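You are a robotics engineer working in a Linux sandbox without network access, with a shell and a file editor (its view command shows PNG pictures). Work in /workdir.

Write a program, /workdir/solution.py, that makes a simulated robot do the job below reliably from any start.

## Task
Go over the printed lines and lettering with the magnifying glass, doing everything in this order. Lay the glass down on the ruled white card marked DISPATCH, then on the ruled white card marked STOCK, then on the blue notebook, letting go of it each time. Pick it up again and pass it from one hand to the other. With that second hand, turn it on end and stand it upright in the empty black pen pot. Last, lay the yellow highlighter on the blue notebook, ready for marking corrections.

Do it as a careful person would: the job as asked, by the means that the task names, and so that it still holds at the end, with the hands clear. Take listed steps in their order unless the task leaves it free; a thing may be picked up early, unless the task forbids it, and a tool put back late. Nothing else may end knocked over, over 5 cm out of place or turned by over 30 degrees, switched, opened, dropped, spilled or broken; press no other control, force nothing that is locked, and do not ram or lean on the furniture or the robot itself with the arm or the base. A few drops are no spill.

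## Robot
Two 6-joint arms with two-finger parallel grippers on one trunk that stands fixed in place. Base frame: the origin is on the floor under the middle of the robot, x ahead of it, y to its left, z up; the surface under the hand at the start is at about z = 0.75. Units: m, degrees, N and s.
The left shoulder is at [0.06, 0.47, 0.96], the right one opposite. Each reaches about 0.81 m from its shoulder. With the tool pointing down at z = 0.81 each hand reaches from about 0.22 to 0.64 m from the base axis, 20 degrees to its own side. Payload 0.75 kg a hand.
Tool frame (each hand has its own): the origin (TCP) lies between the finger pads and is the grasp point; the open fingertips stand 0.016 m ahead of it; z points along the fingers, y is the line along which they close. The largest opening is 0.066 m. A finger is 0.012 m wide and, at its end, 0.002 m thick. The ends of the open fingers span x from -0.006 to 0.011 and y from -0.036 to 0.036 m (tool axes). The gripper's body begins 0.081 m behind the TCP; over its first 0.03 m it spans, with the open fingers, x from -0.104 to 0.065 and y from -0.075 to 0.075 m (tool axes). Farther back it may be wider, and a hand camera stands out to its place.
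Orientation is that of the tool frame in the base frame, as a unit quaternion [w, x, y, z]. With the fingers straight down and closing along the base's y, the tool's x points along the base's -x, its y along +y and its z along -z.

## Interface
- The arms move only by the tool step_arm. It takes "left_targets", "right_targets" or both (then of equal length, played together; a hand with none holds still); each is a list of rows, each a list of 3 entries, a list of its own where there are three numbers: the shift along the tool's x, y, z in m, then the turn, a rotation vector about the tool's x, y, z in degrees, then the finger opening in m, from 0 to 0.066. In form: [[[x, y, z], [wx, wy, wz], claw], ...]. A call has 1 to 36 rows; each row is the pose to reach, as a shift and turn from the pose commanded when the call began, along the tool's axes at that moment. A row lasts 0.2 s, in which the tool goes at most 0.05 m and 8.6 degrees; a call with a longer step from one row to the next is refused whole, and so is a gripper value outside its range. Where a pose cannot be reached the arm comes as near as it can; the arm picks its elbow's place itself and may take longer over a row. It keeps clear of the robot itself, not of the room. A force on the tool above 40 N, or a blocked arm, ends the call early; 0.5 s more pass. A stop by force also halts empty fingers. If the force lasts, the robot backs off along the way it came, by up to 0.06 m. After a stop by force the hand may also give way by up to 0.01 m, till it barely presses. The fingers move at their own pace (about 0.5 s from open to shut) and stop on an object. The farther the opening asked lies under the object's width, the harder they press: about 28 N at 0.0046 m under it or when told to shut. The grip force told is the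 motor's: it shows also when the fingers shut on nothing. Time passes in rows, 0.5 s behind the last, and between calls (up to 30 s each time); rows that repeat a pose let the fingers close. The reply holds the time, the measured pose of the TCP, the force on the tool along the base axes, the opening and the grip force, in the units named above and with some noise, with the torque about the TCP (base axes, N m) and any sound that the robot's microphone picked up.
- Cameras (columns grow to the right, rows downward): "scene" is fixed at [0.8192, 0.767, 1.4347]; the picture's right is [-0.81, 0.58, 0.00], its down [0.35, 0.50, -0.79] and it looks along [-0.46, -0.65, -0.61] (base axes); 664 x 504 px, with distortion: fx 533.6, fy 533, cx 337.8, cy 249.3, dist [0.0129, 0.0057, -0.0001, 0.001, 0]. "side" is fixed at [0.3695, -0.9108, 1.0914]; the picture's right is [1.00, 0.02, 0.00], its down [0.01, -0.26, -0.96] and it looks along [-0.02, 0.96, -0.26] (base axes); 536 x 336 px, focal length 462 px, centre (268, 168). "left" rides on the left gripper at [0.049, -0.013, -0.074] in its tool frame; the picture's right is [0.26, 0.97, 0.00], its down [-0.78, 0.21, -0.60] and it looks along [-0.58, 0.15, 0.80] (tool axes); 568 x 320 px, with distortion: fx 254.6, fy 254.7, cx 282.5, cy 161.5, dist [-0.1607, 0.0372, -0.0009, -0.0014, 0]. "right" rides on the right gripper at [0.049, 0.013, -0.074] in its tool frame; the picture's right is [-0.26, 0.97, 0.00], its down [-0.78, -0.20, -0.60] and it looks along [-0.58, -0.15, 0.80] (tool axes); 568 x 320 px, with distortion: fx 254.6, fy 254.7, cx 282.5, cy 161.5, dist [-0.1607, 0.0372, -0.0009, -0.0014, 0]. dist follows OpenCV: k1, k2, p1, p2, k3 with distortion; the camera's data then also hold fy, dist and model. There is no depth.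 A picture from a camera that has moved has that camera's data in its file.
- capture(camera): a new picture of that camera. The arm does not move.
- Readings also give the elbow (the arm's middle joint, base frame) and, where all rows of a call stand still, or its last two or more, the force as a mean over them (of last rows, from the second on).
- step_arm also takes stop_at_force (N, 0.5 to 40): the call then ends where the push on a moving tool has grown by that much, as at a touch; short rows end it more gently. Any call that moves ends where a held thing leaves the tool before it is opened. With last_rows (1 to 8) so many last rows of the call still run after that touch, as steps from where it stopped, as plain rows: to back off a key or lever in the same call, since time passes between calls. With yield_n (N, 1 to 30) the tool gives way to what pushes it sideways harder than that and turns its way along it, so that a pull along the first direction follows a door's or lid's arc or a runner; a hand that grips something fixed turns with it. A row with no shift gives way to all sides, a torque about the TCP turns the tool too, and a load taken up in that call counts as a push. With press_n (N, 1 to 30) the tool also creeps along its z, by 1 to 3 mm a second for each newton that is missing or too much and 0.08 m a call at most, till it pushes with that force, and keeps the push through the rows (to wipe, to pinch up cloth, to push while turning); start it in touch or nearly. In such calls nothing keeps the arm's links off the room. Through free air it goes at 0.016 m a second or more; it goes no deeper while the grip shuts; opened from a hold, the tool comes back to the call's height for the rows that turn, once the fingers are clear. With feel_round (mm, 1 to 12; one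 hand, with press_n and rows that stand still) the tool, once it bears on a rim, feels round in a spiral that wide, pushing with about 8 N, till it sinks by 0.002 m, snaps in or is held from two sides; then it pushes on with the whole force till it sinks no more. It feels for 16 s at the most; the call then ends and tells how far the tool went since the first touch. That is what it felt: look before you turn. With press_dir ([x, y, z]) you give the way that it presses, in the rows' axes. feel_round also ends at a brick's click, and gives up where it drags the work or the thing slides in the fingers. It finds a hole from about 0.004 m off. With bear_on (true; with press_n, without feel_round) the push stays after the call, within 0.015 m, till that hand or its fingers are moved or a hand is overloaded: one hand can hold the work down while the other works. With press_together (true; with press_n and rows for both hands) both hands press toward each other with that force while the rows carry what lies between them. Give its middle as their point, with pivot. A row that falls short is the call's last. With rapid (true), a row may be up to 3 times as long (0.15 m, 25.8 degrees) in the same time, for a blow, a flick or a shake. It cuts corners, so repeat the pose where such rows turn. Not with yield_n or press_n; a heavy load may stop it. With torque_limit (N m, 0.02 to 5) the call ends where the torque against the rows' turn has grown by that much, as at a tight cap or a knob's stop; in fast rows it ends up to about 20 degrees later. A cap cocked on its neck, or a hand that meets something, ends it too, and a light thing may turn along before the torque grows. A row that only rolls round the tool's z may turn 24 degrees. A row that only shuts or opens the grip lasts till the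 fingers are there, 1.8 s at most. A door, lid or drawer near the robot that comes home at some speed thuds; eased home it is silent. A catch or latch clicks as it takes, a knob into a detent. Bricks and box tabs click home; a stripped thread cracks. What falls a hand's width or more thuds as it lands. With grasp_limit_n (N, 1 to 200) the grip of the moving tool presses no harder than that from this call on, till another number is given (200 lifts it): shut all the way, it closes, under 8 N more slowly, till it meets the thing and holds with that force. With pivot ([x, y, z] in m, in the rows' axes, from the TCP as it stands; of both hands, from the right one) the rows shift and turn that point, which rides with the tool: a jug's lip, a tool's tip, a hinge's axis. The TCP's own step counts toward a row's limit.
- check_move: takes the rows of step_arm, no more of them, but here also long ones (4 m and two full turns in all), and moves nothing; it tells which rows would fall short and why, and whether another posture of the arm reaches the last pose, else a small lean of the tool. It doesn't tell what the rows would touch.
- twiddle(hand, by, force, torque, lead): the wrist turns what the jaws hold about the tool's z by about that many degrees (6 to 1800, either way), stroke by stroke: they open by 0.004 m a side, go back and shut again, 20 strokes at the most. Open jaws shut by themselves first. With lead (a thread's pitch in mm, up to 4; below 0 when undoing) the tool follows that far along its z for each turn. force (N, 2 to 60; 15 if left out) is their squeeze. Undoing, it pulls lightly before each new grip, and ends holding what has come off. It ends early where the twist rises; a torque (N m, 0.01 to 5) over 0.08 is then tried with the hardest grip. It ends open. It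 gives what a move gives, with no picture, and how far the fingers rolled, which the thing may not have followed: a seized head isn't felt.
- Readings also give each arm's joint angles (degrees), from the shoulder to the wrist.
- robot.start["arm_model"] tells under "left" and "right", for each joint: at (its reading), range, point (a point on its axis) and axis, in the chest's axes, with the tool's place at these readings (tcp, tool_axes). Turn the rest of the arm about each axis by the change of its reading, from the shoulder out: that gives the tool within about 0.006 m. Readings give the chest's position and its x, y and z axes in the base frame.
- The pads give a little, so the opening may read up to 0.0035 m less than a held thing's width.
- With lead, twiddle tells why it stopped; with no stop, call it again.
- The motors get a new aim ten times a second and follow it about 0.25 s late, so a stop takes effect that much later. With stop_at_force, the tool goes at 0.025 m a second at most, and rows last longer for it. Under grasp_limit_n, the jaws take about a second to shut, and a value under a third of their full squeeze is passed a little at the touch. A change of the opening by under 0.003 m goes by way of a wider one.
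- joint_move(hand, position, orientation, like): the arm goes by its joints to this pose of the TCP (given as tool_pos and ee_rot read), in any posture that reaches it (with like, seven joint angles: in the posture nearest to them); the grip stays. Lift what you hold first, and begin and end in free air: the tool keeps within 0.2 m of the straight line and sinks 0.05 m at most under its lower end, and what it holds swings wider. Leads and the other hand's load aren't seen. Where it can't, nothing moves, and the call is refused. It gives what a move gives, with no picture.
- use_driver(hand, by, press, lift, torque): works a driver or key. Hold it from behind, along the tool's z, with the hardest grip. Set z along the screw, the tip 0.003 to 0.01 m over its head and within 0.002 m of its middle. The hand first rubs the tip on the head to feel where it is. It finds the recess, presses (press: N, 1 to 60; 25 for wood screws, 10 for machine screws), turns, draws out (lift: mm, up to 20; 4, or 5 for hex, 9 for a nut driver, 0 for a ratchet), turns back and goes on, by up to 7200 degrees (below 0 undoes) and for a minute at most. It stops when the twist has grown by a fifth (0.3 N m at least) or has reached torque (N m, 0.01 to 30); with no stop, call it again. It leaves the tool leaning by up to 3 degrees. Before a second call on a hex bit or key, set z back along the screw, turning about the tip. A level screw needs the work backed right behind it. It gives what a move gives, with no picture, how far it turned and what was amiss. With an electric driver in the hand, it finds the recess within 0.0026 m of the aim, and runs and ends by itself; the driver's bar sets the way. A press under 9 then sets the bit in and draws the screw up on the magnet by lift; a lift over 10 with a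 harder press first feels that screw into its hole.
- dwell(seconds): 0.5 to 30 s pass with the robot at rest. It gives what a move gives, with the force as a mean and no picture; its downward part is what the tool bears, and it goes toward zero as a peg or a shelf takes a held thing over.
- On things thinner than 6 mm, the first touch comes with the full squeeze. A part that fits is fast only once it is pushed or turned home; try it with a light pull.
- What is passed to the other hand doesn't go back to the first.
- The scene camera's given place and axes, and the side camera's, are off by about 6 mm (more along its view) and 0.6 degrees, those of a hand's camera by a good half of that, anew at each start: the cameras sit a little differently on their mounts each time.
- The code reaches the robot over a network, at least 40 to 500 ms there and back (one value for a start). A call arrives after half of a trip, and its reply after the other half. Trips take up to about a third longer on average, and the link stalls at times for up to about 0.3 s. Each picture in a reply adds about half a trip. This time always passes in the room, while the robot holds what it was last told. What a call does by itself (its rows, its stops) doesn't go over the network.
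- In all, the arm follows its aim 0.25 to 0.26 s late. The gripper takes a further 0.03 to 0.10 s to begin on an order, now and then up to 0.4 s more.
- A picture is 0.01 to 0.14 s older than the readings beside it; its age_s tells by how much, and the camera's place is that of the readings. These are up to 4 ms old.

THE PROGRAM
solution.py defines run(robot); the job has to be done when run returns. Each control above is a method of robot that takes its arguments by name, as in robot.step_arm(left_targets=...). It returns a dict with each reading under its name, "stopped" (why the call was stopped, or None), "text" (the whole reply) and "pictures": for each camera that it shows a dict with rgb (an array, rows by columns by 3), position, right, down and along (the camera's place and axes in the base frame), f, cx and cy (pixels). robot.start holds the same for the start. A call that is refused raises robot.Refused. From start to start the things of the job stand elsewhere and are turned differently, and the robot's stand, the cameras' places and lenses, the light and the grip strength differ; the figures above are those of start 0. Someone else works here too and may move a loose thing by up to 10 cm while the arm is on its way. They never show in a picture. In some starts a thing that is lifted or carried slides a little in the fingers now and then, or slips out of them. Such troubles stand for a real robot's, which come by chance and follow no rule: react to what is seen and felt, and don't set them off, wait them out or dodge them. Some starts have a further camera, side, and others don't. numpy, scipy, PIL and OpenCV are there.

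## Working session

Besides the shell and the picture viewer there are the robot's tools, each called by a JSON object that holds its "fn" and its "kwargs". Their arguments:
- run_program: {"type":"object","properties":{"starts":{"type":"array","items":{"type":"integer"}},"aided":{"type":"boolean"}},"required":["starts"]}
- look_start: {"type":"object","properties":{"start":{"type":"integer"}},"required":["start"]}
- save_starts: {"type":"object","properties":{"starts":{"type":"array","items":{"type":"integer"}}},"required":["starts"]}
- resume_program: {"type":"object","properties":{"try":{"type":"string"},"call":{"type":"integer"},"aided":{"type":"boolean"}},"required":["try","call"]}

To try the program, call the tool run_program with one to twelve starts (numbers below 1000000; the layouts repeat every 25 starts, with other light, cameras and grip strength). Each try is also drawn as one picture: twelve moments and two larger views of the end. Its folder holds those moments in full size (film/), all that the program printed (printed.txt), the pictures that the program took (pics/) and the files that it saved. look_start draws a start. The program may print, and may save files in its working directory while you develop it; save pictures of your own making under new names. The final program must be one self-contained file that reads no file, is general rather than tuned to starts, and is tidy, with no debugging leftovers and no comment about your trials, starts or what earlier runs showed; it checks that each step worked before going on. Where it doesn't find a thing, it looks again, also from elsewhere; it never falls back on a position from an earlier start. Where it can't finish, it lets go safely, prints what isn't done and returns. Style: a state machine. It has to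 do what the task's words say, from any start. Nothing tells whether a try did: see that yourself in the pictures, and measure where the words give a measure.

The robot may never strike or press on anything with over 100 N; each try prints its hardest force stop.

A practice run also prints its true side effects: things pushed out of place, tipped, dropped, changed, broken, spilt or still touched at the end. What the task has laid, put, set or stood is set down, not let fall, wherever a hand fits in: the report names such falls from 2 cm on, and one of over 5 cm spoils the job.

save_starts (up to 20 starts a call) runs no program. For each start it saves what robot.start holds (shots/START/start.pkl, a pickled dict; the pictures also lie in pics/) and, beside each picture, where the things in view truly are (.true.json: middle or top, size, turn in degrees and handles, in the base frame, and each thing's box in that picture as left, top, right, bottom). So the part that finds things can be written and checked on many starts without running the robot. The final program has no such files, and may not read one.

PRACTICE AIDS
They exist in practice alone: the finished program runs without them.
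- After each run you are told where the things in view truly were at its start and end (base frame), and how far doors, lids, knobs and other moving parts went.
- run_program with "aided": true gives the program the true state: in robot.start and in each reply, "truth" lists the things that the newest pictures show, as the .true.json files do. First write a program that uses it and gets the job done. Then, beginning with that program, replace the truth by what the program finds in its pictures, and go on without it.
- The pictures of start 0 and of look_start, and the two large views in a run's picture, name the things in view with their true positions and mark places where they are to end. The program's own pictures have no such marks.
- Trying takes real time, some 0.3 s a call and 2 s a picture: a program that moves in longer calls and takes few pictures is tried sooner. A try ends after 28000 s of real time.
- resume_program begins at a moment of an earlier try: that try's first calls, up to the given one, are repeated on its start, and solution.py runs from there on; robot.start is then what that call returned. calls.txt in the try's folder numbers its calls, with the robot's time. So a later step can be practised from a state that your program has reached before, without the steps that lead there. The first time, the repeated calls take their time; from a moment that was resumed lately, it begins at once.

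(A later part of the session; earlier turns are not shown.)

```bash
cd /workdir; cat parts/60_plan.py
```

```text
# ---------------------------------------------------------------------------------------------------- planning

GRIP_OPENING = 0.05
TIP_CLEARANCE = 0.0035                  # between the fingertips and what a gripped thing lies on
HOVER = 0.07
NECK_GRIP = -0.006                      # where on its axis the glass is carried: near its centre of gravity
RIM_GRIP = GLASS_HALF - 0.018           # where the second hand takes the ring
CLUTTER_HEIGHT = 0.065                  # how tall the other things on the desk are taken to be
OVER_POT = POT_HEIGHT + 0.03            # how far the glass is lifted to get it over the rim
HEADINGS = np.radians(np.arange(-180, 180, 15))
OUT_OF_THE_QUESTION = 1e3
STAND_OFF = pose(position=(0.025, 0, -0.075))           # from the second hand's grip to where it sees the whole ring

TAKING_POSTURE = np.radians((35, 33, 112, -55, -65, 115))   # roughly the second hand's joints at the pass

FINGER_POINTS = np.vstack([grid((0,), (-0.035, 0.035), (FINGERTIP,)), grid((-0.015, 0.015), (-0.052, 0.052), (-0.03,))])
PALM_POINTS = np.vstack([grid((-0.02, 0.02), (-0.07, -0.035, 0.035, 0.07), (-0.075,)),
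                         grid((0.045, 0.068), (-0.025, 0.025), (-0.078, -0.11)),
                         grid((-0.104, -0.06), (-0.025, 0.025), (-0.10,)),
                         grid((-0.035, 0.035), (-0.035, 0.035), (-0.13, -0.17))])
HAND_POINTS = np.vstack([FINGER_POINTS, PALM_POINTS])
ROUND = np.array([(math.cos(angle), math.sin(angle), 0) for angle in np.arange(8) * math.pi / 4])
OUTLINES = {"glass": np.vstack([grid(np.linspace(-GLASS_HALF, 0, 4), (-0.01, 0.01), (0,)),
                                (RING_AT, 0, 0) + RING_RADIUS * ROUND]),
            "marker": grid(np.linspace(-0.5, 0.5, 5) * MARKER_LENGTH, (-MARKER_RADIUS, MARKER_RADIUS), (0,))}

Grip = namedtuple("Grip", "side tool cost")             # the tool in the frame of the lying thing
Pass = namedtuple("Pass", "glass taker")                # where the glass changes hands; the second hand in its frame
Stance = namedtuple("Stance", "cost bend glass")        # the glass on the pot's floor, and the wrist that puts it there


def top_grip(name, side, at, flipped, lean, cost=0.0):
    """Fingers astride a lying thing, at that place on its axis."""
    rotation = pointing(math.pi * flipped, math.radians(lean))
    lowest = min(rotation[2] @ (x, 0, FINGERTIP) for x in FINGER_EDGES)
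    tool = backed(pose(rotation, (at, 0, 0)), (lowest - TIP_CLEARANCE + AXIS_HEIGHTS[name]) / rotation[2, 2])
    return Grip(side, tool, cost + (lean / 30) ** 2 + (0.6 if flipped and name == "glass" else 0))


def carrying_grips(name):
    usual, at = ("left", NECK_GRIP) if name == "glass" else ("right", 0.0)
    return [top_grip(name, side, at, flipped, lean, 0.0 if side == usual else 3.0)
            for side in ("left", "right") for flipped in (0, 1) for lean in (-30, -15, 0, 12, 24, 36)]


def passing_grips():
    return [top_grip("glass", "right", NECK_GRIP, 0, lean, 1.0 * (lean < 0)) for lean in (-12, 0, 15, 28)]


def standing_grips():
    """Grips on the neck with which the second hand can stand the glass in the pot by itself."""
    return [top_grip("glass", "left", 0.002, 0, -30), top_grip("glass", "left", 0.002, 1, 30)]


def shortfall(value, plenty):
    return max(0.0, 1 - value / plenty) ** 2


def nearest(points, others):
    return np.linalg.norm(points[:, None] - others, axis=2).min()


def with_wrist_flips(postures):
    """The postures, with two more wherever the wrist has to bend the other way, so that it does so on its own."""
    result = postures[:1]
    for a, b in zip(postures, postures[1:]):
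        if a[4] * b[4] < 0:
            straight = a + (b - a) * a[4] / (a[4] - b[4])
            result += [straight + np.eye(6)[4] * math.copysign(min(abs(q[4]), 0.35), q[4]) for q in (a, b)]
        result.append(b)
    return result


class Planner:
    """Chooses grips, places and paths that the arms reach with ease and with room to spare."""

    def __init__(self, arms, desk):
        self.arms, self.desk = arms, desk
        self.tried = []                 # placements that did not work out

    def room(self, points):
        """Least distance to the robot's stand and to the pot, with the glass if it stands in it."""
        shelf = np.hypot(*np.maximum(points[:, ::2] - (SHELF_FRONT - 0.025, SHELF_TOP - 0.01), 0).T).min()
        return min(shelf, self.room_from_pot(points))

    def room_from_pot(self, points):
        pot = self.desk.frame("pot")
        if pot is None:
            return 1.0
        radius, height = (0.07, 2 * GLASS_HALF + 0.005) if self.desk.glass_in_pot else (POT_RADIUS, POT_HEIGHT)
        beside = np.linalg.norm(points[:, :2] - pot[:2, 3], axis=1) - radius
        return np.hypot(np.maximum(beside, 0), np.maximum(points[:, 2] - pot[2, 3] - height, 0)).min()

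    def room_from_clutter(self, points):
        beside = self.desk.sheet.read(self.desk.clutter_room, points)
        return np.hypot(beside, np.maximum(points[:, 2] - self.desk.table - CLUTTER_HEIGHT, 0)).min()

    @staticmethod
    def body(arm, q, hand=HAND_POINTS):
        elbow, wrist, tool = arm.kin.chain(q + arm.calibration.offsets(arm.side))
        return np.vstack([apply(tool, hand), np.linspace(wrist, elbow, 6) - (0, 0, 0.035)])

    def strain(self, arm, tool, bend=1, lift=0.0, fingers=True):
        """How awkward a pose is, together with the same pose lifted; the fingers may be left out of account."""
        worst, postures = 0.0, []
        for height in {0.0, lift}:
            q, spare = arm.posture(raised(tool, height), bend)
            margin, kink = arm.kin.margin(q), bend * q[4]
            if spare < 0.004 or margin < 0.07 or kink < 0.25:
                return OUT_OF_THE_QUESTION
            points = self.body(arm, q)
            bulk = points[len(FINGER_POINTS):]
            room = self.room(points if fingers else bulk)
            postures.append(q)
            if room < 0.008 or bulk[:, 2].min() < self.desk.table + 0.012 or np.abs(q - postures[0]).max() > 1.0:
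                return OUT_OF_THE_QUESTION
            worst = max(worst, 3 * (shortfall(spare, 0.04) + shortfall(margin, 0.35) + shortfall(kink, 0.7))
                        + 8 * shortfall(room, 0.06) + 4 * shortfall(self.room_from_clutter(bulk), 0.025))
        return worst

    def placements(self, name, target):
        """Ways for a thing to lie on a card, the notebook or any free part of the desk, each with its cost."""
        if target == "desk":
            centres = [(lying(x, y, 0, self.desk.table), 0.0) for x in (0.34, 0.41) for y in (-0.26, -0.06, 0.04, 0.14, 0.24)]
        else:
            centres = [(self.desk.frame(target), 0.0)]
        if target == "notebook":
            centres += [(shifted(centres[0][0], (-0.01, side * 0.018, 0)), 1.5) for side in (1, -1)]
        free, result = self.desk.free_room(name, target), []
        for (centre, cost), yaw in itertools.product(centres, HEADINGS[::2 if target == "desk" else 1]):
            frame = lying(*centre[:2, 3], yaw, centre[2, 3] + AXIS_HEIGHTS[name])
            if name == "glass" and target != "notebook":
                frame = frame @ pose(position=(-0.008, 0, 0))
            outline = apply(frame, OUTLINES[name])
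            room, elbow_room = self.room_from_pot(outline), self.desk.sheet.read(free, outline).min()
            if room > 0.012 and (elbow_room > 0.005 or target != "desk"):
                askew = math.sin(yaw - yaw_of(centre)) ** 2 if target != "desk" else 0.0
                result.append((frame, cost + 0.5 * askew + 5 * shortfall(room, 0.05) + 12 * shortfall(elbow_room, 0.02)
                               + 4 * sum(apart(frame, other) < 0.03 and gap(frame, other)[1] < 0.4 for other in self.tried)))
        return result

    def effort(self, grip, frame):
        return self.strain(self.arms[grip.side], frame @ grip.tool, lift=HOVER)

    def worth(self, name, stops, last_grips):
        """The placements at the first stop, each with the cost of all that is to follow from there."""
        placements = self.placements(name, stops[0])
        onward = self.prospects(name, stops[1:], last_grips)
        return [(frame, cost + min([30.0] + [tail + self.effort(grip, frame) for grip, tail in onward]))
                for frame, cost in placements]

    def prospects(self, name, stops, last_grips):
        """The grips that get a thing to the first stop, each with the cost of all that is to follow."""
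        if not stops:
            return [(grip, grip.cost) for grip in last_grips]
        placements = self.worth(name, stops, last_grips)
        costs = [(grip, grip.cost + self.placement(grip, placements)[0]) for grip in carrying_grips(name)]
        return [(grip, cost) for grip, cost in costs if cost < OUT_OF_THE_QUESTION]

    def placement(self, grip, placements, near=None):
        """The best of the placements for a grip, and its cost; near is a posture not to be left without need."""
        best = (OUT_OF_THE_QUESTION, None)
        for frame, cost in sorted(placements, key=lambda item: item[1]):
            if cost >= best[0]:
                break
            cost += self.effort(grip, frame)
            if near is not None:
                cost += 0.15 * np.abs(self.arms[grip.side].posture(frame @ grip.tool)[0] - near).max()
            best = min(best, (cost, frame), key=lambda item: item[0])
        return best

    def grip(self, name, frame, stops, last_grips, sides):
        """The grip to take now, looking ahead over all the stops; None if there is none."""
        costs = [(tail + self.effort(grip, frame), grip) for grip, tail in self.prospects(name, stops, last_grips)
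                 if grip.side in sides]
        cost, grip = min(costs, key=lambda item: item[0], default=(OUT_OF_THE_QUESTION, None))
        return grip if cost < OUT_OF_THE_QUESTION else None

    def approach(self, arm, tool):
        """Where to wait before a grip: back along the fingers if there is room, as the camera sees more from there."""
        slanted = backed(tool, HOVER / -tool[2, 2])
        return slanted if self.strain(arm, slanted) < 5 else raised(tool, HOVER)

    def free_side(self, name, tool):
        """The way along the closing line that takes an open finger off the notebook or the clutter, or zero."""
        free = self.desk.free_room(name, "dispatch", "stock")
        tips = [apply(tool, grid(FINGER_EDGES, side * np.array((0.03, 0.04)), (FINGERTIP,))) for side in (1, -1)]
        one, other = (min(self.desk.sheet.read(free, points).mean(), 0.015) for points in tips)
        return np.sign(one - other) * tool[:3, 1]

    def resting(self, arm):
        """Tool pose and wrist bend that set the load down on a free spot, as flat as the grip allows; or None."""
        placements = sorted(self.placements(arm.load.name, "desk"), key=lambda item: item[1])
        end = pose(position=(-GLASS_HALF, 0, 0))
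        for pitch, (frame, _), face, bend in itertools.product((0, 0.4, 0.6, 0.9), placements, (0, math.pi), (1, -1)):
            tool = frame @ end @ pose(turn_y(-pitch) @ turn((face, 0, 0))) @ inverse(arm.load.frame @ end)
            if self.strain(arm, tool, bend, HOVER) < 10:
                return tool, bend
        return None

    def standing(self, held, near):
        """The best way for the left hand to stand the glass in the pot, coming from that posture.

        A far pot is reached by leaning the glass; the lens should face the right hand, whose camera is to watch it.
        """
        arm, floor = self.arms["left"], self.desk.frame("pot")[:3, 3] + (0, 0, POT_FLOOR)
        outward, across, _ = turn_z(arm.kin.bearing(floor)).T
        sight = unit(floor - (0.36, 0.0, floor[2]))
        options = []
        for spin, bend, lean in itertools.product(HEADINGS, (1, -1), (0.0, 0.22)):
            glass = upright(spin, floor + 0.045 * lean * outward, -lean * across)
            tool = glass @ inverse(held)
            cost = (self.strain(arm, tool, bend, OVER_POT - 0.01, fingers=False) + 12 * lean + (bend * near[4] < 0)
                    + 0.3 * np.abs(arm.posture(tool, bend)[0] - near).max() + 2 * (1 - abs(glass[:3, 2] @ sight)))
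            options.append(Stance(cost, bend, glass))
        return min(options, key=lambda option: option.cost)

    def passing(self, held):
        """Where the right hand is to hold the glass out, level, and how the left is to take it by the ring."""
        left, right = self.arms["left"], self.arms["right"]
        best = (OUT_OF_THE_QUESTION, None)
        for slant in np.radians((0, 20, 40, 55, 70)):
            taker = inverse(upright(0, np.zeros(3))) @ pose(pointing(0, slant), (0, 0, GLASS_HALF + RIM_GRIP))
            standing = self.standing(inverse(taker), TAKING_POSTURE).cost + 1.5 * slant ** 2
            for face in (0, math.pi):
                grip = pose(turn((face, 0, 0))) @ taker
                crowding = 20 * shortfall(nearest(apply(grip, HAND_POINTS), apply(inverse(held), HAND_POINTS)), 0.05)
                for x, y, yaw in itertools.product((0.36, 0.42), (-0.10, -0.04, 0.02), HEADINGS):
                    if standing + crowding >= best[0]:
                        break
                    glass = lying(x, y, yaw, self.desk.table + 0.17)
                    cost = standing + crowding + self.strain(right, glass @ inverse(held)) + 3 * math.hypot(x - 0.38, y + 0.04)
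                    if cost < best[0]:
                        cost += max(self.strain(left, glass @ grip @ step, -1) for step in (np.eye(4), STAND_OFF))
                        cost += 0.3 * abs(left.posture(glass @ grip, -1)[0][3])
                        best = min(best, (cost, Pass(glass, grip)), key=lambda item: item[0])
        return best[1]

    def vantage(self, arm, point, distance, unlike=()):
        """Cost and posture for a good look at a point, from another side than the camera places in unlike."""
        options = []
        for heading, lean, ahead in itertools.product(HEADINGS[::2], (-0.4, -0.2, 0, 0.2, 0.45), (0.48, 0.62)):
            rotation = pointing(heading, lean)
            eye = point - distance * rotation @ (-math.sin(ahead), 0, math.cos(ahead))
            tool = pose(rotation, eye - rotation @ (0.049, 0, -0.074))
            if tool[2, 3] < self.desk.table + HOVER + 0.02:
                continue
            q = arm.posture(tool)[0]
            sight = np.linspace(point, eye, 8)[1:]
            cost = (self.strain(arm, tool) + 2 * (lean + ahead) ** 2
                    + 0.25 * np.abs(q - arm.reading).max()
                    + sum(3 * shortfall(np.linalg.norm(eye - other), 0.8 * distance) for other in unlike)
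                    + (3 * shortfall(self.room(sight), 0.05) if self.room(point[None]) > 0 else 0))
            options.append((cost, q))
        return min(options, key=lambda item: item[0])

    def outlook(self, arm, point, unlike=()):
        """A posture from which to watch a point, as near as the other arm allows, and not from the places in unlike."""
        other = self.arms["left" if arm.side == "right" else "right"]
        obstacle = self.body(other, other.reading)
        options = []
        for x, y, lean in itertools.product((0.34, 0.42, 0.50), (-0.22, -0.14, -0.06, 0.02, 0.10), (0.3, 0.55)):
            heading = math.atan2(point[1] - y, point[0] - x)
            tool = pose(pointing(heading, lean), (x, y, self.desk.table + 0.22))
            q = arm.posture(tool)[0]
            room = nearest(self.body(arm, q), obstacle)
            distance = math.hypot(point[0] - x, point[1] - y)
            options.append((self.strain(arm, tool) + 50 * shortfall(room, 0.16) + 5 * abs(distance - 0.25)
                            + abs(math.atan2(distance + 0.08, 0.17) - lean - 0.55)
                            + sum(3 * shortfall(np.linalg.norm(tool[:3, 3] - place), 0.2) for place in unlike), q))
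        return min(options, key=lambda item: item[0])[1]

    @staticmethod
    def hand_with_load(arm):
        return np.vstack([HAND_POINTS, apply(arm.load.frame, OUTLINES[arm.load.name])]) if arm.load else HAND_POINTS

    def path_room(self, arm, postures):
        """Least room along straight lines through the postures, less what is lacking at their two ends."""
        other = self.arms["left" if arm.side == "right" else "right"]
        obstacle, hand = self.body(other, other.reading), self.hand_with_load(arm)
        rooms = []
        for q in np.vstack([np.linspace(a, b, 3 + int(12 * np.abs(b - a).max())) for a, b in zip(postures, postures[1:])]):
            points = self.body(arm, q, hand)
            rooms.append((self.room(points), points[:, 2].min() - self.desk.table - 0.015,
                          self.room_from_clutter(points) + 0.005, nearest(points, obstacle) - 0.03))
        rooms = np.array(rooms)
        return (rooms.min(0) - np.minimum(0.035, rooms[[0, -1]].min(0) - 0.004)).min()

    def route(self, arm, goal):
        """Postures that lead to the goal: straight there if that is free, else higher up, or by a detour."""
        def lifted(q, height, shift):
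            tool, bend = arm.kin.forward(q), 1 if q[4] >= 0 else -1
            lift = max(0.0, self.desk.table + height - apply(tool, self.hand_with_load(arm))[:, 2].min())
            via = arm.kin.solve(within_reach(arm.kin, raised(shifted(tool, shift), lift), bend), bend)[0]
            usable = arm.kin.margin(via) > 0.02 and abs(via[4]) > 0.25 and 0.01 < np.abs(via - q).max() < 1.5
            return [via] if usable else []

        start, here, ahead = arm.reading, np.zeros(3), np.array((0.055, 0, 0))
        before = 0.11 * unit((arm.kin.forward(start) - arm.kin.forward(goal))[:3, 3] * (1, 1, 0))
        detours = [(0.0, here, here)] + [(height, *shifts) for height in (0.10, 0.14, 0.19, 0.25, 0.31)
                                         for shifts in ((here, here), (ahead, ahead), (here, before))]
        best = (-math.inf, None)
        for height, first, last in detours:
            route = with_wrist_flips([start, *lifted(start, height, first), *lifted(goal, height, last), goal])
            best = max(best, (self.path_room(arm, route), route), key=lambda item: item[0])
            if best[0] > 0:
                break
        return best[1][1:]
```

```bash
cd /workdir; cat parts/50_desk.py; cat dev/wrap.py
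```

```text
# ---------------------------------------------------------------------------------------------------- the desk

AXIS_HEIGHTS = {"glass": GLASS_HEIGHT, "marker": MARKER_RADIUS}
FOOTPRINTS = {**Calibration.SIZES, "marker": (MARKER_LENGTH, 2 * MARKER_RADIUS)}
SPREADS = {"glass": (0.004, 0.004, 0.001, 0, 0.015, 0.05), "marker": (0.007, 0.004, 0.001, 0, 0, 0.08),
           "pot": (0.004, 0.004, 0.001, 0, 0, 0)}
STEEP = 0.45                            # seen more flatly than this, any level edge looks like a ring
GOOD_FIT = 0.3


def covers(frame, size, points):
    """Which of the points lie over a rectangle."""
    return (np.abs((points[..., :2] - frame[:2, 3]) @ frame[:2, :2]) < np.array(size) / 2).all(-1)


def alike(a, b):
    """Whether two sightings agree, so that the thing has not been moved between them."""
    distance, angle = gap(a, b)
    return distance < 0.015 and angle < 0.2


def mosaic(views, images, points):
    """The mean of the views' images at the points, and where any of them looks down on these."""
    total, count = np.zeros((2, *points.shape[:2]))
    for view, image in zip(views, images):
        values, seen = view.look(image, points)
        seen &= unit(view.eye - points)[..., 2] > STEEP
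        total += values * seen
        count += seen
    return total / np.maximum(count, 1), count > 0


def upright(spin, foot, lean=(0, 0, 0)):
    """The glass standing on the end of its handle; lean is a turn about that end."""
    rotation = turn(lean) @ turn_z(spin) @ np.array([[0, -1, 0], [0, 0, -1], [1, 0, 0.0]])
    return pose(rotation, foot + GLASS_HALF * rotation[:, 0])


class Desk:
    """What is known of the things on the desk, and how they are found in pictures."""

    def __init__(self, robot, arms, calibration):
        self.robot, self.arms, self.calibration = robot, arms, calibration
        self.frames = {}
        self.glass_in_pot = False
        self.sheet = Sheet(DESK, 0.004)
        self.clutter = np.zeros(self.sheet.xy.shape[:2], bool)
        self.clutter_room = self.room_map(self.clutter)

    @property
    def table(self):
        return self.calibration.table

    def frame(self, name):
        return self.calibration.frame(name) if name in Calibration.SIZES else self.frames.get(name)

    def look(self, camera, landmarks=True):
        """A new picture; with landmarks, the cards and the notebook are looked for in it."""
        view = View(camera, self.robot.capture(camera=camera)["pictures"][camera], self.arms)
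        (self.calibration.learn if landmarks else self.calibration.place)(view)
        return view

    def surface(self, points):
        """The height of what a thing would lie on at these places."""
        book = self.frame("notebook")
        return self.table + BOOK_HEIGHT * (0 if book is None else covers(book, BOOK_SIZE, points))

    def laid(self, name, x, y, yaw):
        return lying(x, y, yaw, self.table if name == "pot" else self.surface(np.array((x, y))) + AXIS_HEIGHTS[name])

    # What is in the way.

    def map_clutter(self, views):
        """Whatever covers the desk's wood, other than the things of the job."""
        yellow, seen = mosaic(views, [np.clip(view.yellowness(), -0.2, 0.6) for view in views], self.sheet.at(self.table))
        grey, brown = np.percentile(yellow[seen], (25, 92))
        wood = (yellow - grey) / (brown - grey) * seen
        count, labels, stats, _ = cv2.connectedComponentsWithStats((wood > 0.6).astype(np.uint8))
        top = np.zeros(wood.shape, np.uint8)
        if count > 1:
            cells = np.argwhere(labels == 1 + np.argmax(stats[1:, cv2.CC_STAT_AREA]))
            cv2.fillConvexPoly(top, cv2.convexHull(cells[:, ::-1].astype(np.int32)), 1)
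        clutter = (top > 0) & seen & (wood < 0.42)
        for name in self.calibration.known:
            clutter &= ~covers(self.frame(name), np.add(FOOTPRINTS[name], 0.012), self.sheet.xy)
        if "pot" in self.frames:
            clutter &= np.linalg.norm(self.sheet.xy - self.frames["pot"][:2, 3], axis=2) > POT_RADIUS + 0.01
        self.clutter = cv2.morphologyEx(clutter.astype(np.uint8), cv2.MORPH_OPEN, np.ones((4, 4), np.uint8)) > 0
        self.clutter_room = self.room_map(self.clutter)

    def room_map(self, taken):
        return np.minimum(cv2.distanceTransform((~taken).astype(np.uint8), cv2.DIST_L2, 3) * self.sheet.step, 1.0)

    def free_room(self, *ignored):
        """A map of the distance to the clutter and to the flat things of the job."""
        taken = self.clutter.copy()
        for name, size in FOOTPRINTS.items():
            if name not in ignored and self.frame(name) is not None:
                taken |= covers(self.frame(name), size, self.sheet.xy)
        return self.room_map(taken)

    # Things that lie or stand on the desk.

    @staticmethod
    def sweep(shape, views, sheet, z, count):
        """The best places on a sheet for a round shape at that height."""
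        frames = np.tile(np.eye(4), (sheet.xy[..., 0].size, 1, 1))
        frames[:, :3, 3] = sheet.at(z).reshape(-1, 3)
        scores = shape.rank(views, frames, 0.5 * sheet.step, STEEP).reshape(sheet.xy.shape[:2])
        return [sheet.xy[cell] for cell in peaks(sheet, scores, count, 0.025) if scores[cell] > 1]

    def guess_pot(self, views, bounds):
        return [self.laid("pot", x, y, 0) for x, y in self.sweep(SHAPES["pot"], views, Sheet(bounds, 0.006), self.table, 3)]

    def guess_glass(self, views, bounds):
        """First the ring, then the way in which the handle points."""
        sheet, guesses = Sheet(bounds, 0.004), []
        for ring in self.sweep(RING, views, sheet, self.surface(sheet.xy) + GLASS_HEIGHT, 10):
            if not self.under_pot(ring):
                frames = np.array([self.laid("glass", *ring - RING_AT * turn_z(yaw)[:2, 0], yaw)
                                   for yaw in np.radians(np.arange(0, 360, 3))])
                scores = SHAPES["glass"].rank(views, frames, 0.002, STEEP)
                guesses.append((scores.max(), frames[scores.argmax()]))
        return [frame for _, frame in sorted(guesses, key=lambda item: -item[0])[:3]]

    def guess_marker(self, views, bounds):
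        """Yellow bars, at several strengths of yellow, since that depends on the light and on the ground."""
        sheet, guesses = Sheet(bounds, 0.004), []
        yellow, seen = mosaic(views, [np.maximum(view.yellowness(), 0) for view in views],
                              sheet.at(self.surface(sheet.xy) + MARKER_RADIUS))
        for low in (0.4, 0.25, 0.05):
            for score, x, y, yaw in match_rectangles(sheet, np.clip((yellow - low) / 0.25, 0, 1), seen,
                                                     FOOTPRINTS["marker"], 2, 0.008):
                frame = self.laid("marker", x, y, yaw)
                if score > 0.08 and all(apart(frame, other) > 0.007 for other in guesses):
                    guesses.append(frame)
        return guesses

    def under_pot(self, place):
        return "pot" in self.frames and np.linalg.norm(place[:2] - self.frames["pot"][:2, 3]) < 1.5 * POT_RADIUS

    @staticmethod
    def yellow_edge(views, frame):
        """How much yellower each half of the highlighter is than the desk on all its four sides."""
        zones = [grid(side * np.linspace(0.01, 0.045, 8), (-0.003, 0, 0.003), (0,)) for side in (1, -1)]
        zones += [grid(np.linspace(-0.04, 0.04, 8), side * np.array((0.018, 0.021, 0.024)), (0,)) for side in (1, -1)]
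        zones += [grid(side * np.linspace(0.071, 0.085, 8), (-0.003, 0, 0.003), (0,)) for side in (1, -1)]
        colour, seen = mosaic(views, [view.yellowness() for view in views], apply(frame, np.array(zones)))
        means = np.where(seen.any(1), (colour * seen).sum(1) / np.maximum(seen.sum(1), 1), np.nan)
        return np.fmin(*means[:2]) - np.fmax.reduce(means[2:], initial=0.0)

    def credible(self, name, views, fit):
        """A thing needs to show all its parts; where it was last seen, one clear picture of it will do."""
        known = name in self.frames and alike(fit.frame, self.frames[name])
        fits = [fit] + [SHAPES[name].judge([view], fit.frame) for view in views if known]
        if not any(each.quality > GOOD_FIT and each.evidence > (10 if name == "marker" else 20) for each in fits):
            return False
        if name == "marker":
            return self.yellow_edge(views, fit.frame) > 0.08
        if name == "glass" and self.under_pot(apply(fit.frame, (RING_AT, 0, 0))):
            return False
        parts = (part.judge(views, fit.frame) for part in PARTS[name])
        least = 0.22 + (0.1 / len(views) if name == "glass" else 0)
        return known or all(part.quality > least and part.seen > 22 for part in parts)

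    def find(self, name, views, radius=None):
        """The frame of the pot, the glass or the highlighter, or None; with a radius, only near where it last was."""
        last, bounds = self.frames.get(name), DESK
        if radius:
            bounds = np.repeat(last[:2, 3], 2) + (-radius, radius, -radius, radius)
        guess = {"pot": self.guess_pot, "glass": self.guess_glass, "marker": self.guess_marker}[name]
        guesses = guess(views, bounds) + ([] if last is None else [self.laid(name, *last[:2, 3], yaw_of(last))])
        fits = [SHAPES[name].refine(views, frame, SPREADS[name]) for frame in guesses]
        fits = [fit for fit in fits if self.credible(name, views, fit)]
        if not fits:
            return None
        frame = max(fits, key=lambda fit: fit.evidence * (1.5 if last is not None and alike(fit.frame, last) else 1)).frame
        if name == "marker" and last is not None and frame[:3, 0] @ last[:3, 0] < 0:
            frame = frame @ pose(turn_z(math.pi))
        self.frames[name] = frame
        return frame

    # The glass in a hand and in the pot.

    @staticmethod
    def best_fit(views, frames, doubts, spreads, pivot):
        """The best fit of the glass near any of the frames; doubts are the odds against each of them."""
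        scores = SHAPES["glass"].rank(views, frames, 0.003) - doubts
        fits = [(SHAPES["glass"].refine(views, frames[index], spreads, pivot), doubts[index])
                for index in np.argsort(-scores)[:16:5]]
        return max(fits, key=lambda item: item[0].evidence - item[1])[0]

    def find_held(self, arm, views, slides=(0.0,)):
        """The frame of the glass in a hand, or None: it may have slid, or swung about the line between the pads."""
        pivot, closing = inverse(arm.load.frame)[:3, 3], np.abs(arm.load.frame[1, :3])
        slide, swing = grid(slides, np.linspace(-0.7, 0.7, 41)).T
        nudges = np.c_[np.outer(slide, (1, 0, 0)), np.outer(swing, closing)]
        fit = self.best_fit(views, nudged(arm.tool @ arm.load.frame, nudges, pivot), 150 * abs(slide) + 20 * abs(swing),
                            (0.003, 0.005, 0.005, *(0.025 + 0.04 * closing)), pivot)
        if fit.quality < GOOD_FIT - 0.08 or fit.evidence < 15:
            return None
        arm.load = arm.load._replace(frame=squared(inverse(arm.tool) @ fit.frame))
        return fit.frame

    def find_in_pot(self, views):
        """The frame of the glass if it stands in the pot, where it leans on the rim, or None."""
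        floor = self.frames["pot"][:3, 3] + (0, 0, POT_FLOOR)
        frames = [upright(spin, floor - aside * turn_z(way)[:, 0], lean * turn_z(way)[:, 1])
                  for lean, aside in ((0.1, -0.015), (0.25, 0.0), (0.42, 0.016))
                  for way in np.radians(np.arange(0, 360, 10)) for spin in np.radians(np.arange(0, 180, 15))]
        fit = self.best_fit(views, np.array(frames), np.zeros(len(frames)), (0.003, 0.005, 0.005, 0.15, 0.05, 0.05), (-GLASS_HALF, 0, 0))
        ring = PARTS["glass"][0].judge(views, fit.frame)
        return fit.frame if ring.quality > GOOD_FIT and ring.evidence > 15 else None
import sys,time,pickle,copy,traceback,builtins
import main as M
from main import *
np.set_printoptions(suppress=True,linewidth=200,precision=1)
TN={'dispatch':'dispatch card','stock':'index card','notebook':'notebook','glass':'magnifying glass','pot':'pen pot','marker':'highlighter'}
def log(*a):
    with open('log.txt','a') as f: builtins.print(*a,file=f)
class Spy:
    def __init__(s,robot): s.r=robot; s.start=robot.start; s.Refused=robot.Refused; s.truth={}; s.n=0; s.t=0; s.see(robot.start)
    def see(s,r):
        s.t=r.get('time',s.t)
        s.fresh={t['name']:t for t in r.get('truth',[])} if r.get('pictures') else {}
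        for n,t in s.fresh.items():
            o=s.truth.get(n)
            if o and n!='magnifying glass' and 'staples' not in n and not (n=='highlighter' and max(t['centre'][2],o['centre'][2])>0.79) and 'centre' in t and np.linalg.norm(np.subtract(o['centre'],t['centre']))>0.004: log('   ! moved',n,o['centre'],o.get('yaw'),'->',t['centre'],t.get('yaw'))
            s.truth[n]=t
    def __getattr__(s,k):
        f=getattr(s.r,k)
        def g(**kw):
            r=f(**kw); s.n+=1; s.see(r); tx=r.get('text','')
            with open('texts.txt','a') as fh: builtins.print(s.n,k,tx.replace('\n',' | '),file=fh)
            if r.get('stopped'): log('   stop:',s.n,r['stopped'][:150])
            for w in ('short','heard','ound:','thud','reach'):
                if w in tx: i=tx.find(w); log('   text:',s.n,tx[max(0,i-60):i+140].replace('\n',' ')); break
            return r
        return g
def tframe(name,t):
    if t is None: return None
    c=np.array(t['centre'])
    if name=='pot': return lying(c[0],c[1],0,0.75)
    if name=='glass' and 'handles' in t and t['tilt']>3:
        x=unit(c-np.array(t['handles'][0])); y=unit(np.cross((0,0,1),x)); return pose(np.c_[x,y,np.cross(x,y)],c)
    return lying(c[0],c[1],np.radians(t['yaw']+(90 if name=='notebook' else 0)),c[2])
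def ferr(name,f,t):
    if f is None or t is None: return None
    g=tframe(name,t)
    return np.r_[(f[:3,3]-g[:3,3])*1000,np.degrees(wrapped(yaw_of(f)-yaw_of(g),2*np.pi if name=='glass' else np.pi))]
def go(robot,cheat=(),record=True,patch=None):
    spy=Spy(robot); rec=[]; M.print=lambda *a:(log('PRINT',*a),builtins.print(*a))
    job=Job(spy); desk=job.desk; look0=desk.look; cur=['']
    def look(cam,landmarks=True):
        v=look0(cam,landmarks); v.truth=dict(spy.truth); v.fresh=set(spy.fresh); v.state=cur[0]; v.done=job.done
        v.loads={s:(a.load and tuple(a.load),a.tool,a.opening,a.reading) for s,a in job.arms.items()}; v.known={n:desk.frame(n) for n in TN}
        rec.append(v)
        for o in rec[:-4]: o.grains={}
        log('   look',len(rec)-1,cam,''.join(sorted(n[0] for n in v.landmarks))); return v
    desk.look=look
    def bias():
        if not hasattr(spy,'__dict__') or 'b' not in spy.__dict__: spy.b=np.mean([ferr(n,desk.frame(n),spy.truth[TN[n]])[:3] for n in('dispatch','stock')],0)/1000
        return spy.b
    def sbias():
        try: return bias()
        except Exception: return np.zeros(3)
    find0=desk.find; held0=desk.find_held; pot0=desk.find_in_pot
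    def find(name,views,*a,**kw):
        f=find0(name,views,*a,**kw); t=spy.truth.get(TN[name]); log('   find',name,None if f is None else f[:3,3]*1000,'err',ferr(name,f,t),'' if t is None else (t['centre'],t.get('tilt')) if f is None or t.get('tilt',0)>3 else ''); return f
    def herr(f):
        t=spy.truth.get(TN['glass'])
        if f is None or t is None: return None
        g=shifted(tframe('glass',t),sbias()); e=np.array([apply(f,(x,0,0))-apply(g,(x,0,0)) for x in (-GLASS_HALF,RING_AT)])*1000
        return f'tip {e[0]} ring {e[1]} tilt {t["tilt"]}'
    def find_held(arm,views,*a):
        p=arm.tool@arm.load.frame; f=held0(arm,views,*a); log('   held prior',herr(p),'| fit',herr(f),'w',arm.opening); return f
    def find_in_pot(views):
        f=pot0(views); log('   inpot',herr(f),lean()); return f
    def lean():
        t=spy.truth.get(TN['glass']); p=spy.truth.get(TN['pot'])
        if not t or not p: return ''
        g=tframe('glass',t); return f'LEAN {np.degrees(np.arccos(g[2,0])):.0f} way {np.degrees(yaw_of(g)):.0f} normal {np.degrees(np.arctan2(g[1,2],g[0,2])):.0f} foot {(apply(g,(-GLASS_HALF,0,0))-p["centre"])[:2]*1000}'
    desk.find=find; desk.find_held=find_held; desk.find_in_pot=find_in_pot
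    for name in [n for n,f in vars(Job).items() if n in 'survey locate choose_grip grasp carry lay check_laid present take turn_on_end aim stand check_stood recover finish give_up put_back final_check'.split()]:
        def wrapf(f,name):
            def g():
                cur[0]=name; log(f'{name} done={job.done} call={spy.n} t={spy.t:.0f} cpu={time.process_time():.0f}')
                r=f()
                if name=='survey':
                    log('   cal',*[f"{n} {ferr(n,desk.frame(n),spy.truth.get(TN[n]))}" for n in ('dispatch','stock','notebook')],'tab',round(desk.table,4),*[np.degrees(job.calibration.offsets(s)) for s in job.arms]); sbias()
                if name=='choose_grip' and job.grip: log('   grip',job.grip.side,job.grip.tool[:3,2]*100,round(job.grip.tool[1,1]),job.stops)
                return r
            return g
        setattr(job,name,wrapf(getattr(job,name),name))
    for a in job.arms.values():
        def hook(a):
            l0=a.lower; c0=a.set_claw; s0=a.send; tr=[]
            def send(p):
                try: s0(p)
                finally:
                    with open('trace.txt','a') as fh: builtins.print(spy.n,a.side,len(p),'cmd',p[-1][:3,3]*1000,'lag',(p[-1]-a.measured)[:3,3]*1000,np.degrees(turn_vector(p[-1][:3,:3]@a.measured[:3,:3].T)),'q',np.degrees(a.reading),'qc',np.degrees(a.kin.solve(p[-1],a.bend)[0]-a.reading),'w',a.opening,file=fh)
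                tr.append((a.tool[2,3],a.support/1000))
            a.send=send
            j0=a.jump
            def jump(t,q):
                r=j0(t,q)
                if not r: log('   text: jump refused',a.side,np.degrees(a.reading),np.degrees(q))
                return r
            a.jump=jump
            def lower(target,*x,**k):
                tr.clear(); r=l0(target,*x,**k); log('   lower',a.side,' '.join(f'{(z-target[2,3])*1000:.1f}/{u*1000:.0f}' for z,u in tr),'err',(a.tool-target)[:3,3]*1000,round(np.degrees(gap(a.tool,target)[1]),1),'q',np.degrees(a.reading).round().astype(int)); return r
            def claw(o,*x,**k):
                w=a.opening; c0(o,*x,**k)
                if o==0 or w<0.03 and o<0.04: log('   claw',a.side,w,'->',a.opening)
            a.lower=lower; a.set_claw=claw
        hook(a)
    if patch: patch(job,spy)
    try: job.run()
    except Exception: log(traceback.format_exc()); builtins.print('CRASH')
    finally:
        log('end call',spy.n,'t',spy.t,'cpu',round(time.process_time()))
        if record:
            out=[]
            for v in rec:
                v=copy.copy(v); v.arm=None; v.rgb=v.rgb.astype(np.uint8); v.clear=v.clear.astype(np.uint8)
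                for k in [k for k in vars(v) if k in('grain','grains','slopes','cache')]: setattr(v,k,None)
                out.append(v)
            pickle.dump(dict(views=out,mean=job.calibration.mean,start={k:x for k,x in robot.start.items() if k!='pictures'}),open('views.pkl','wb'))
```

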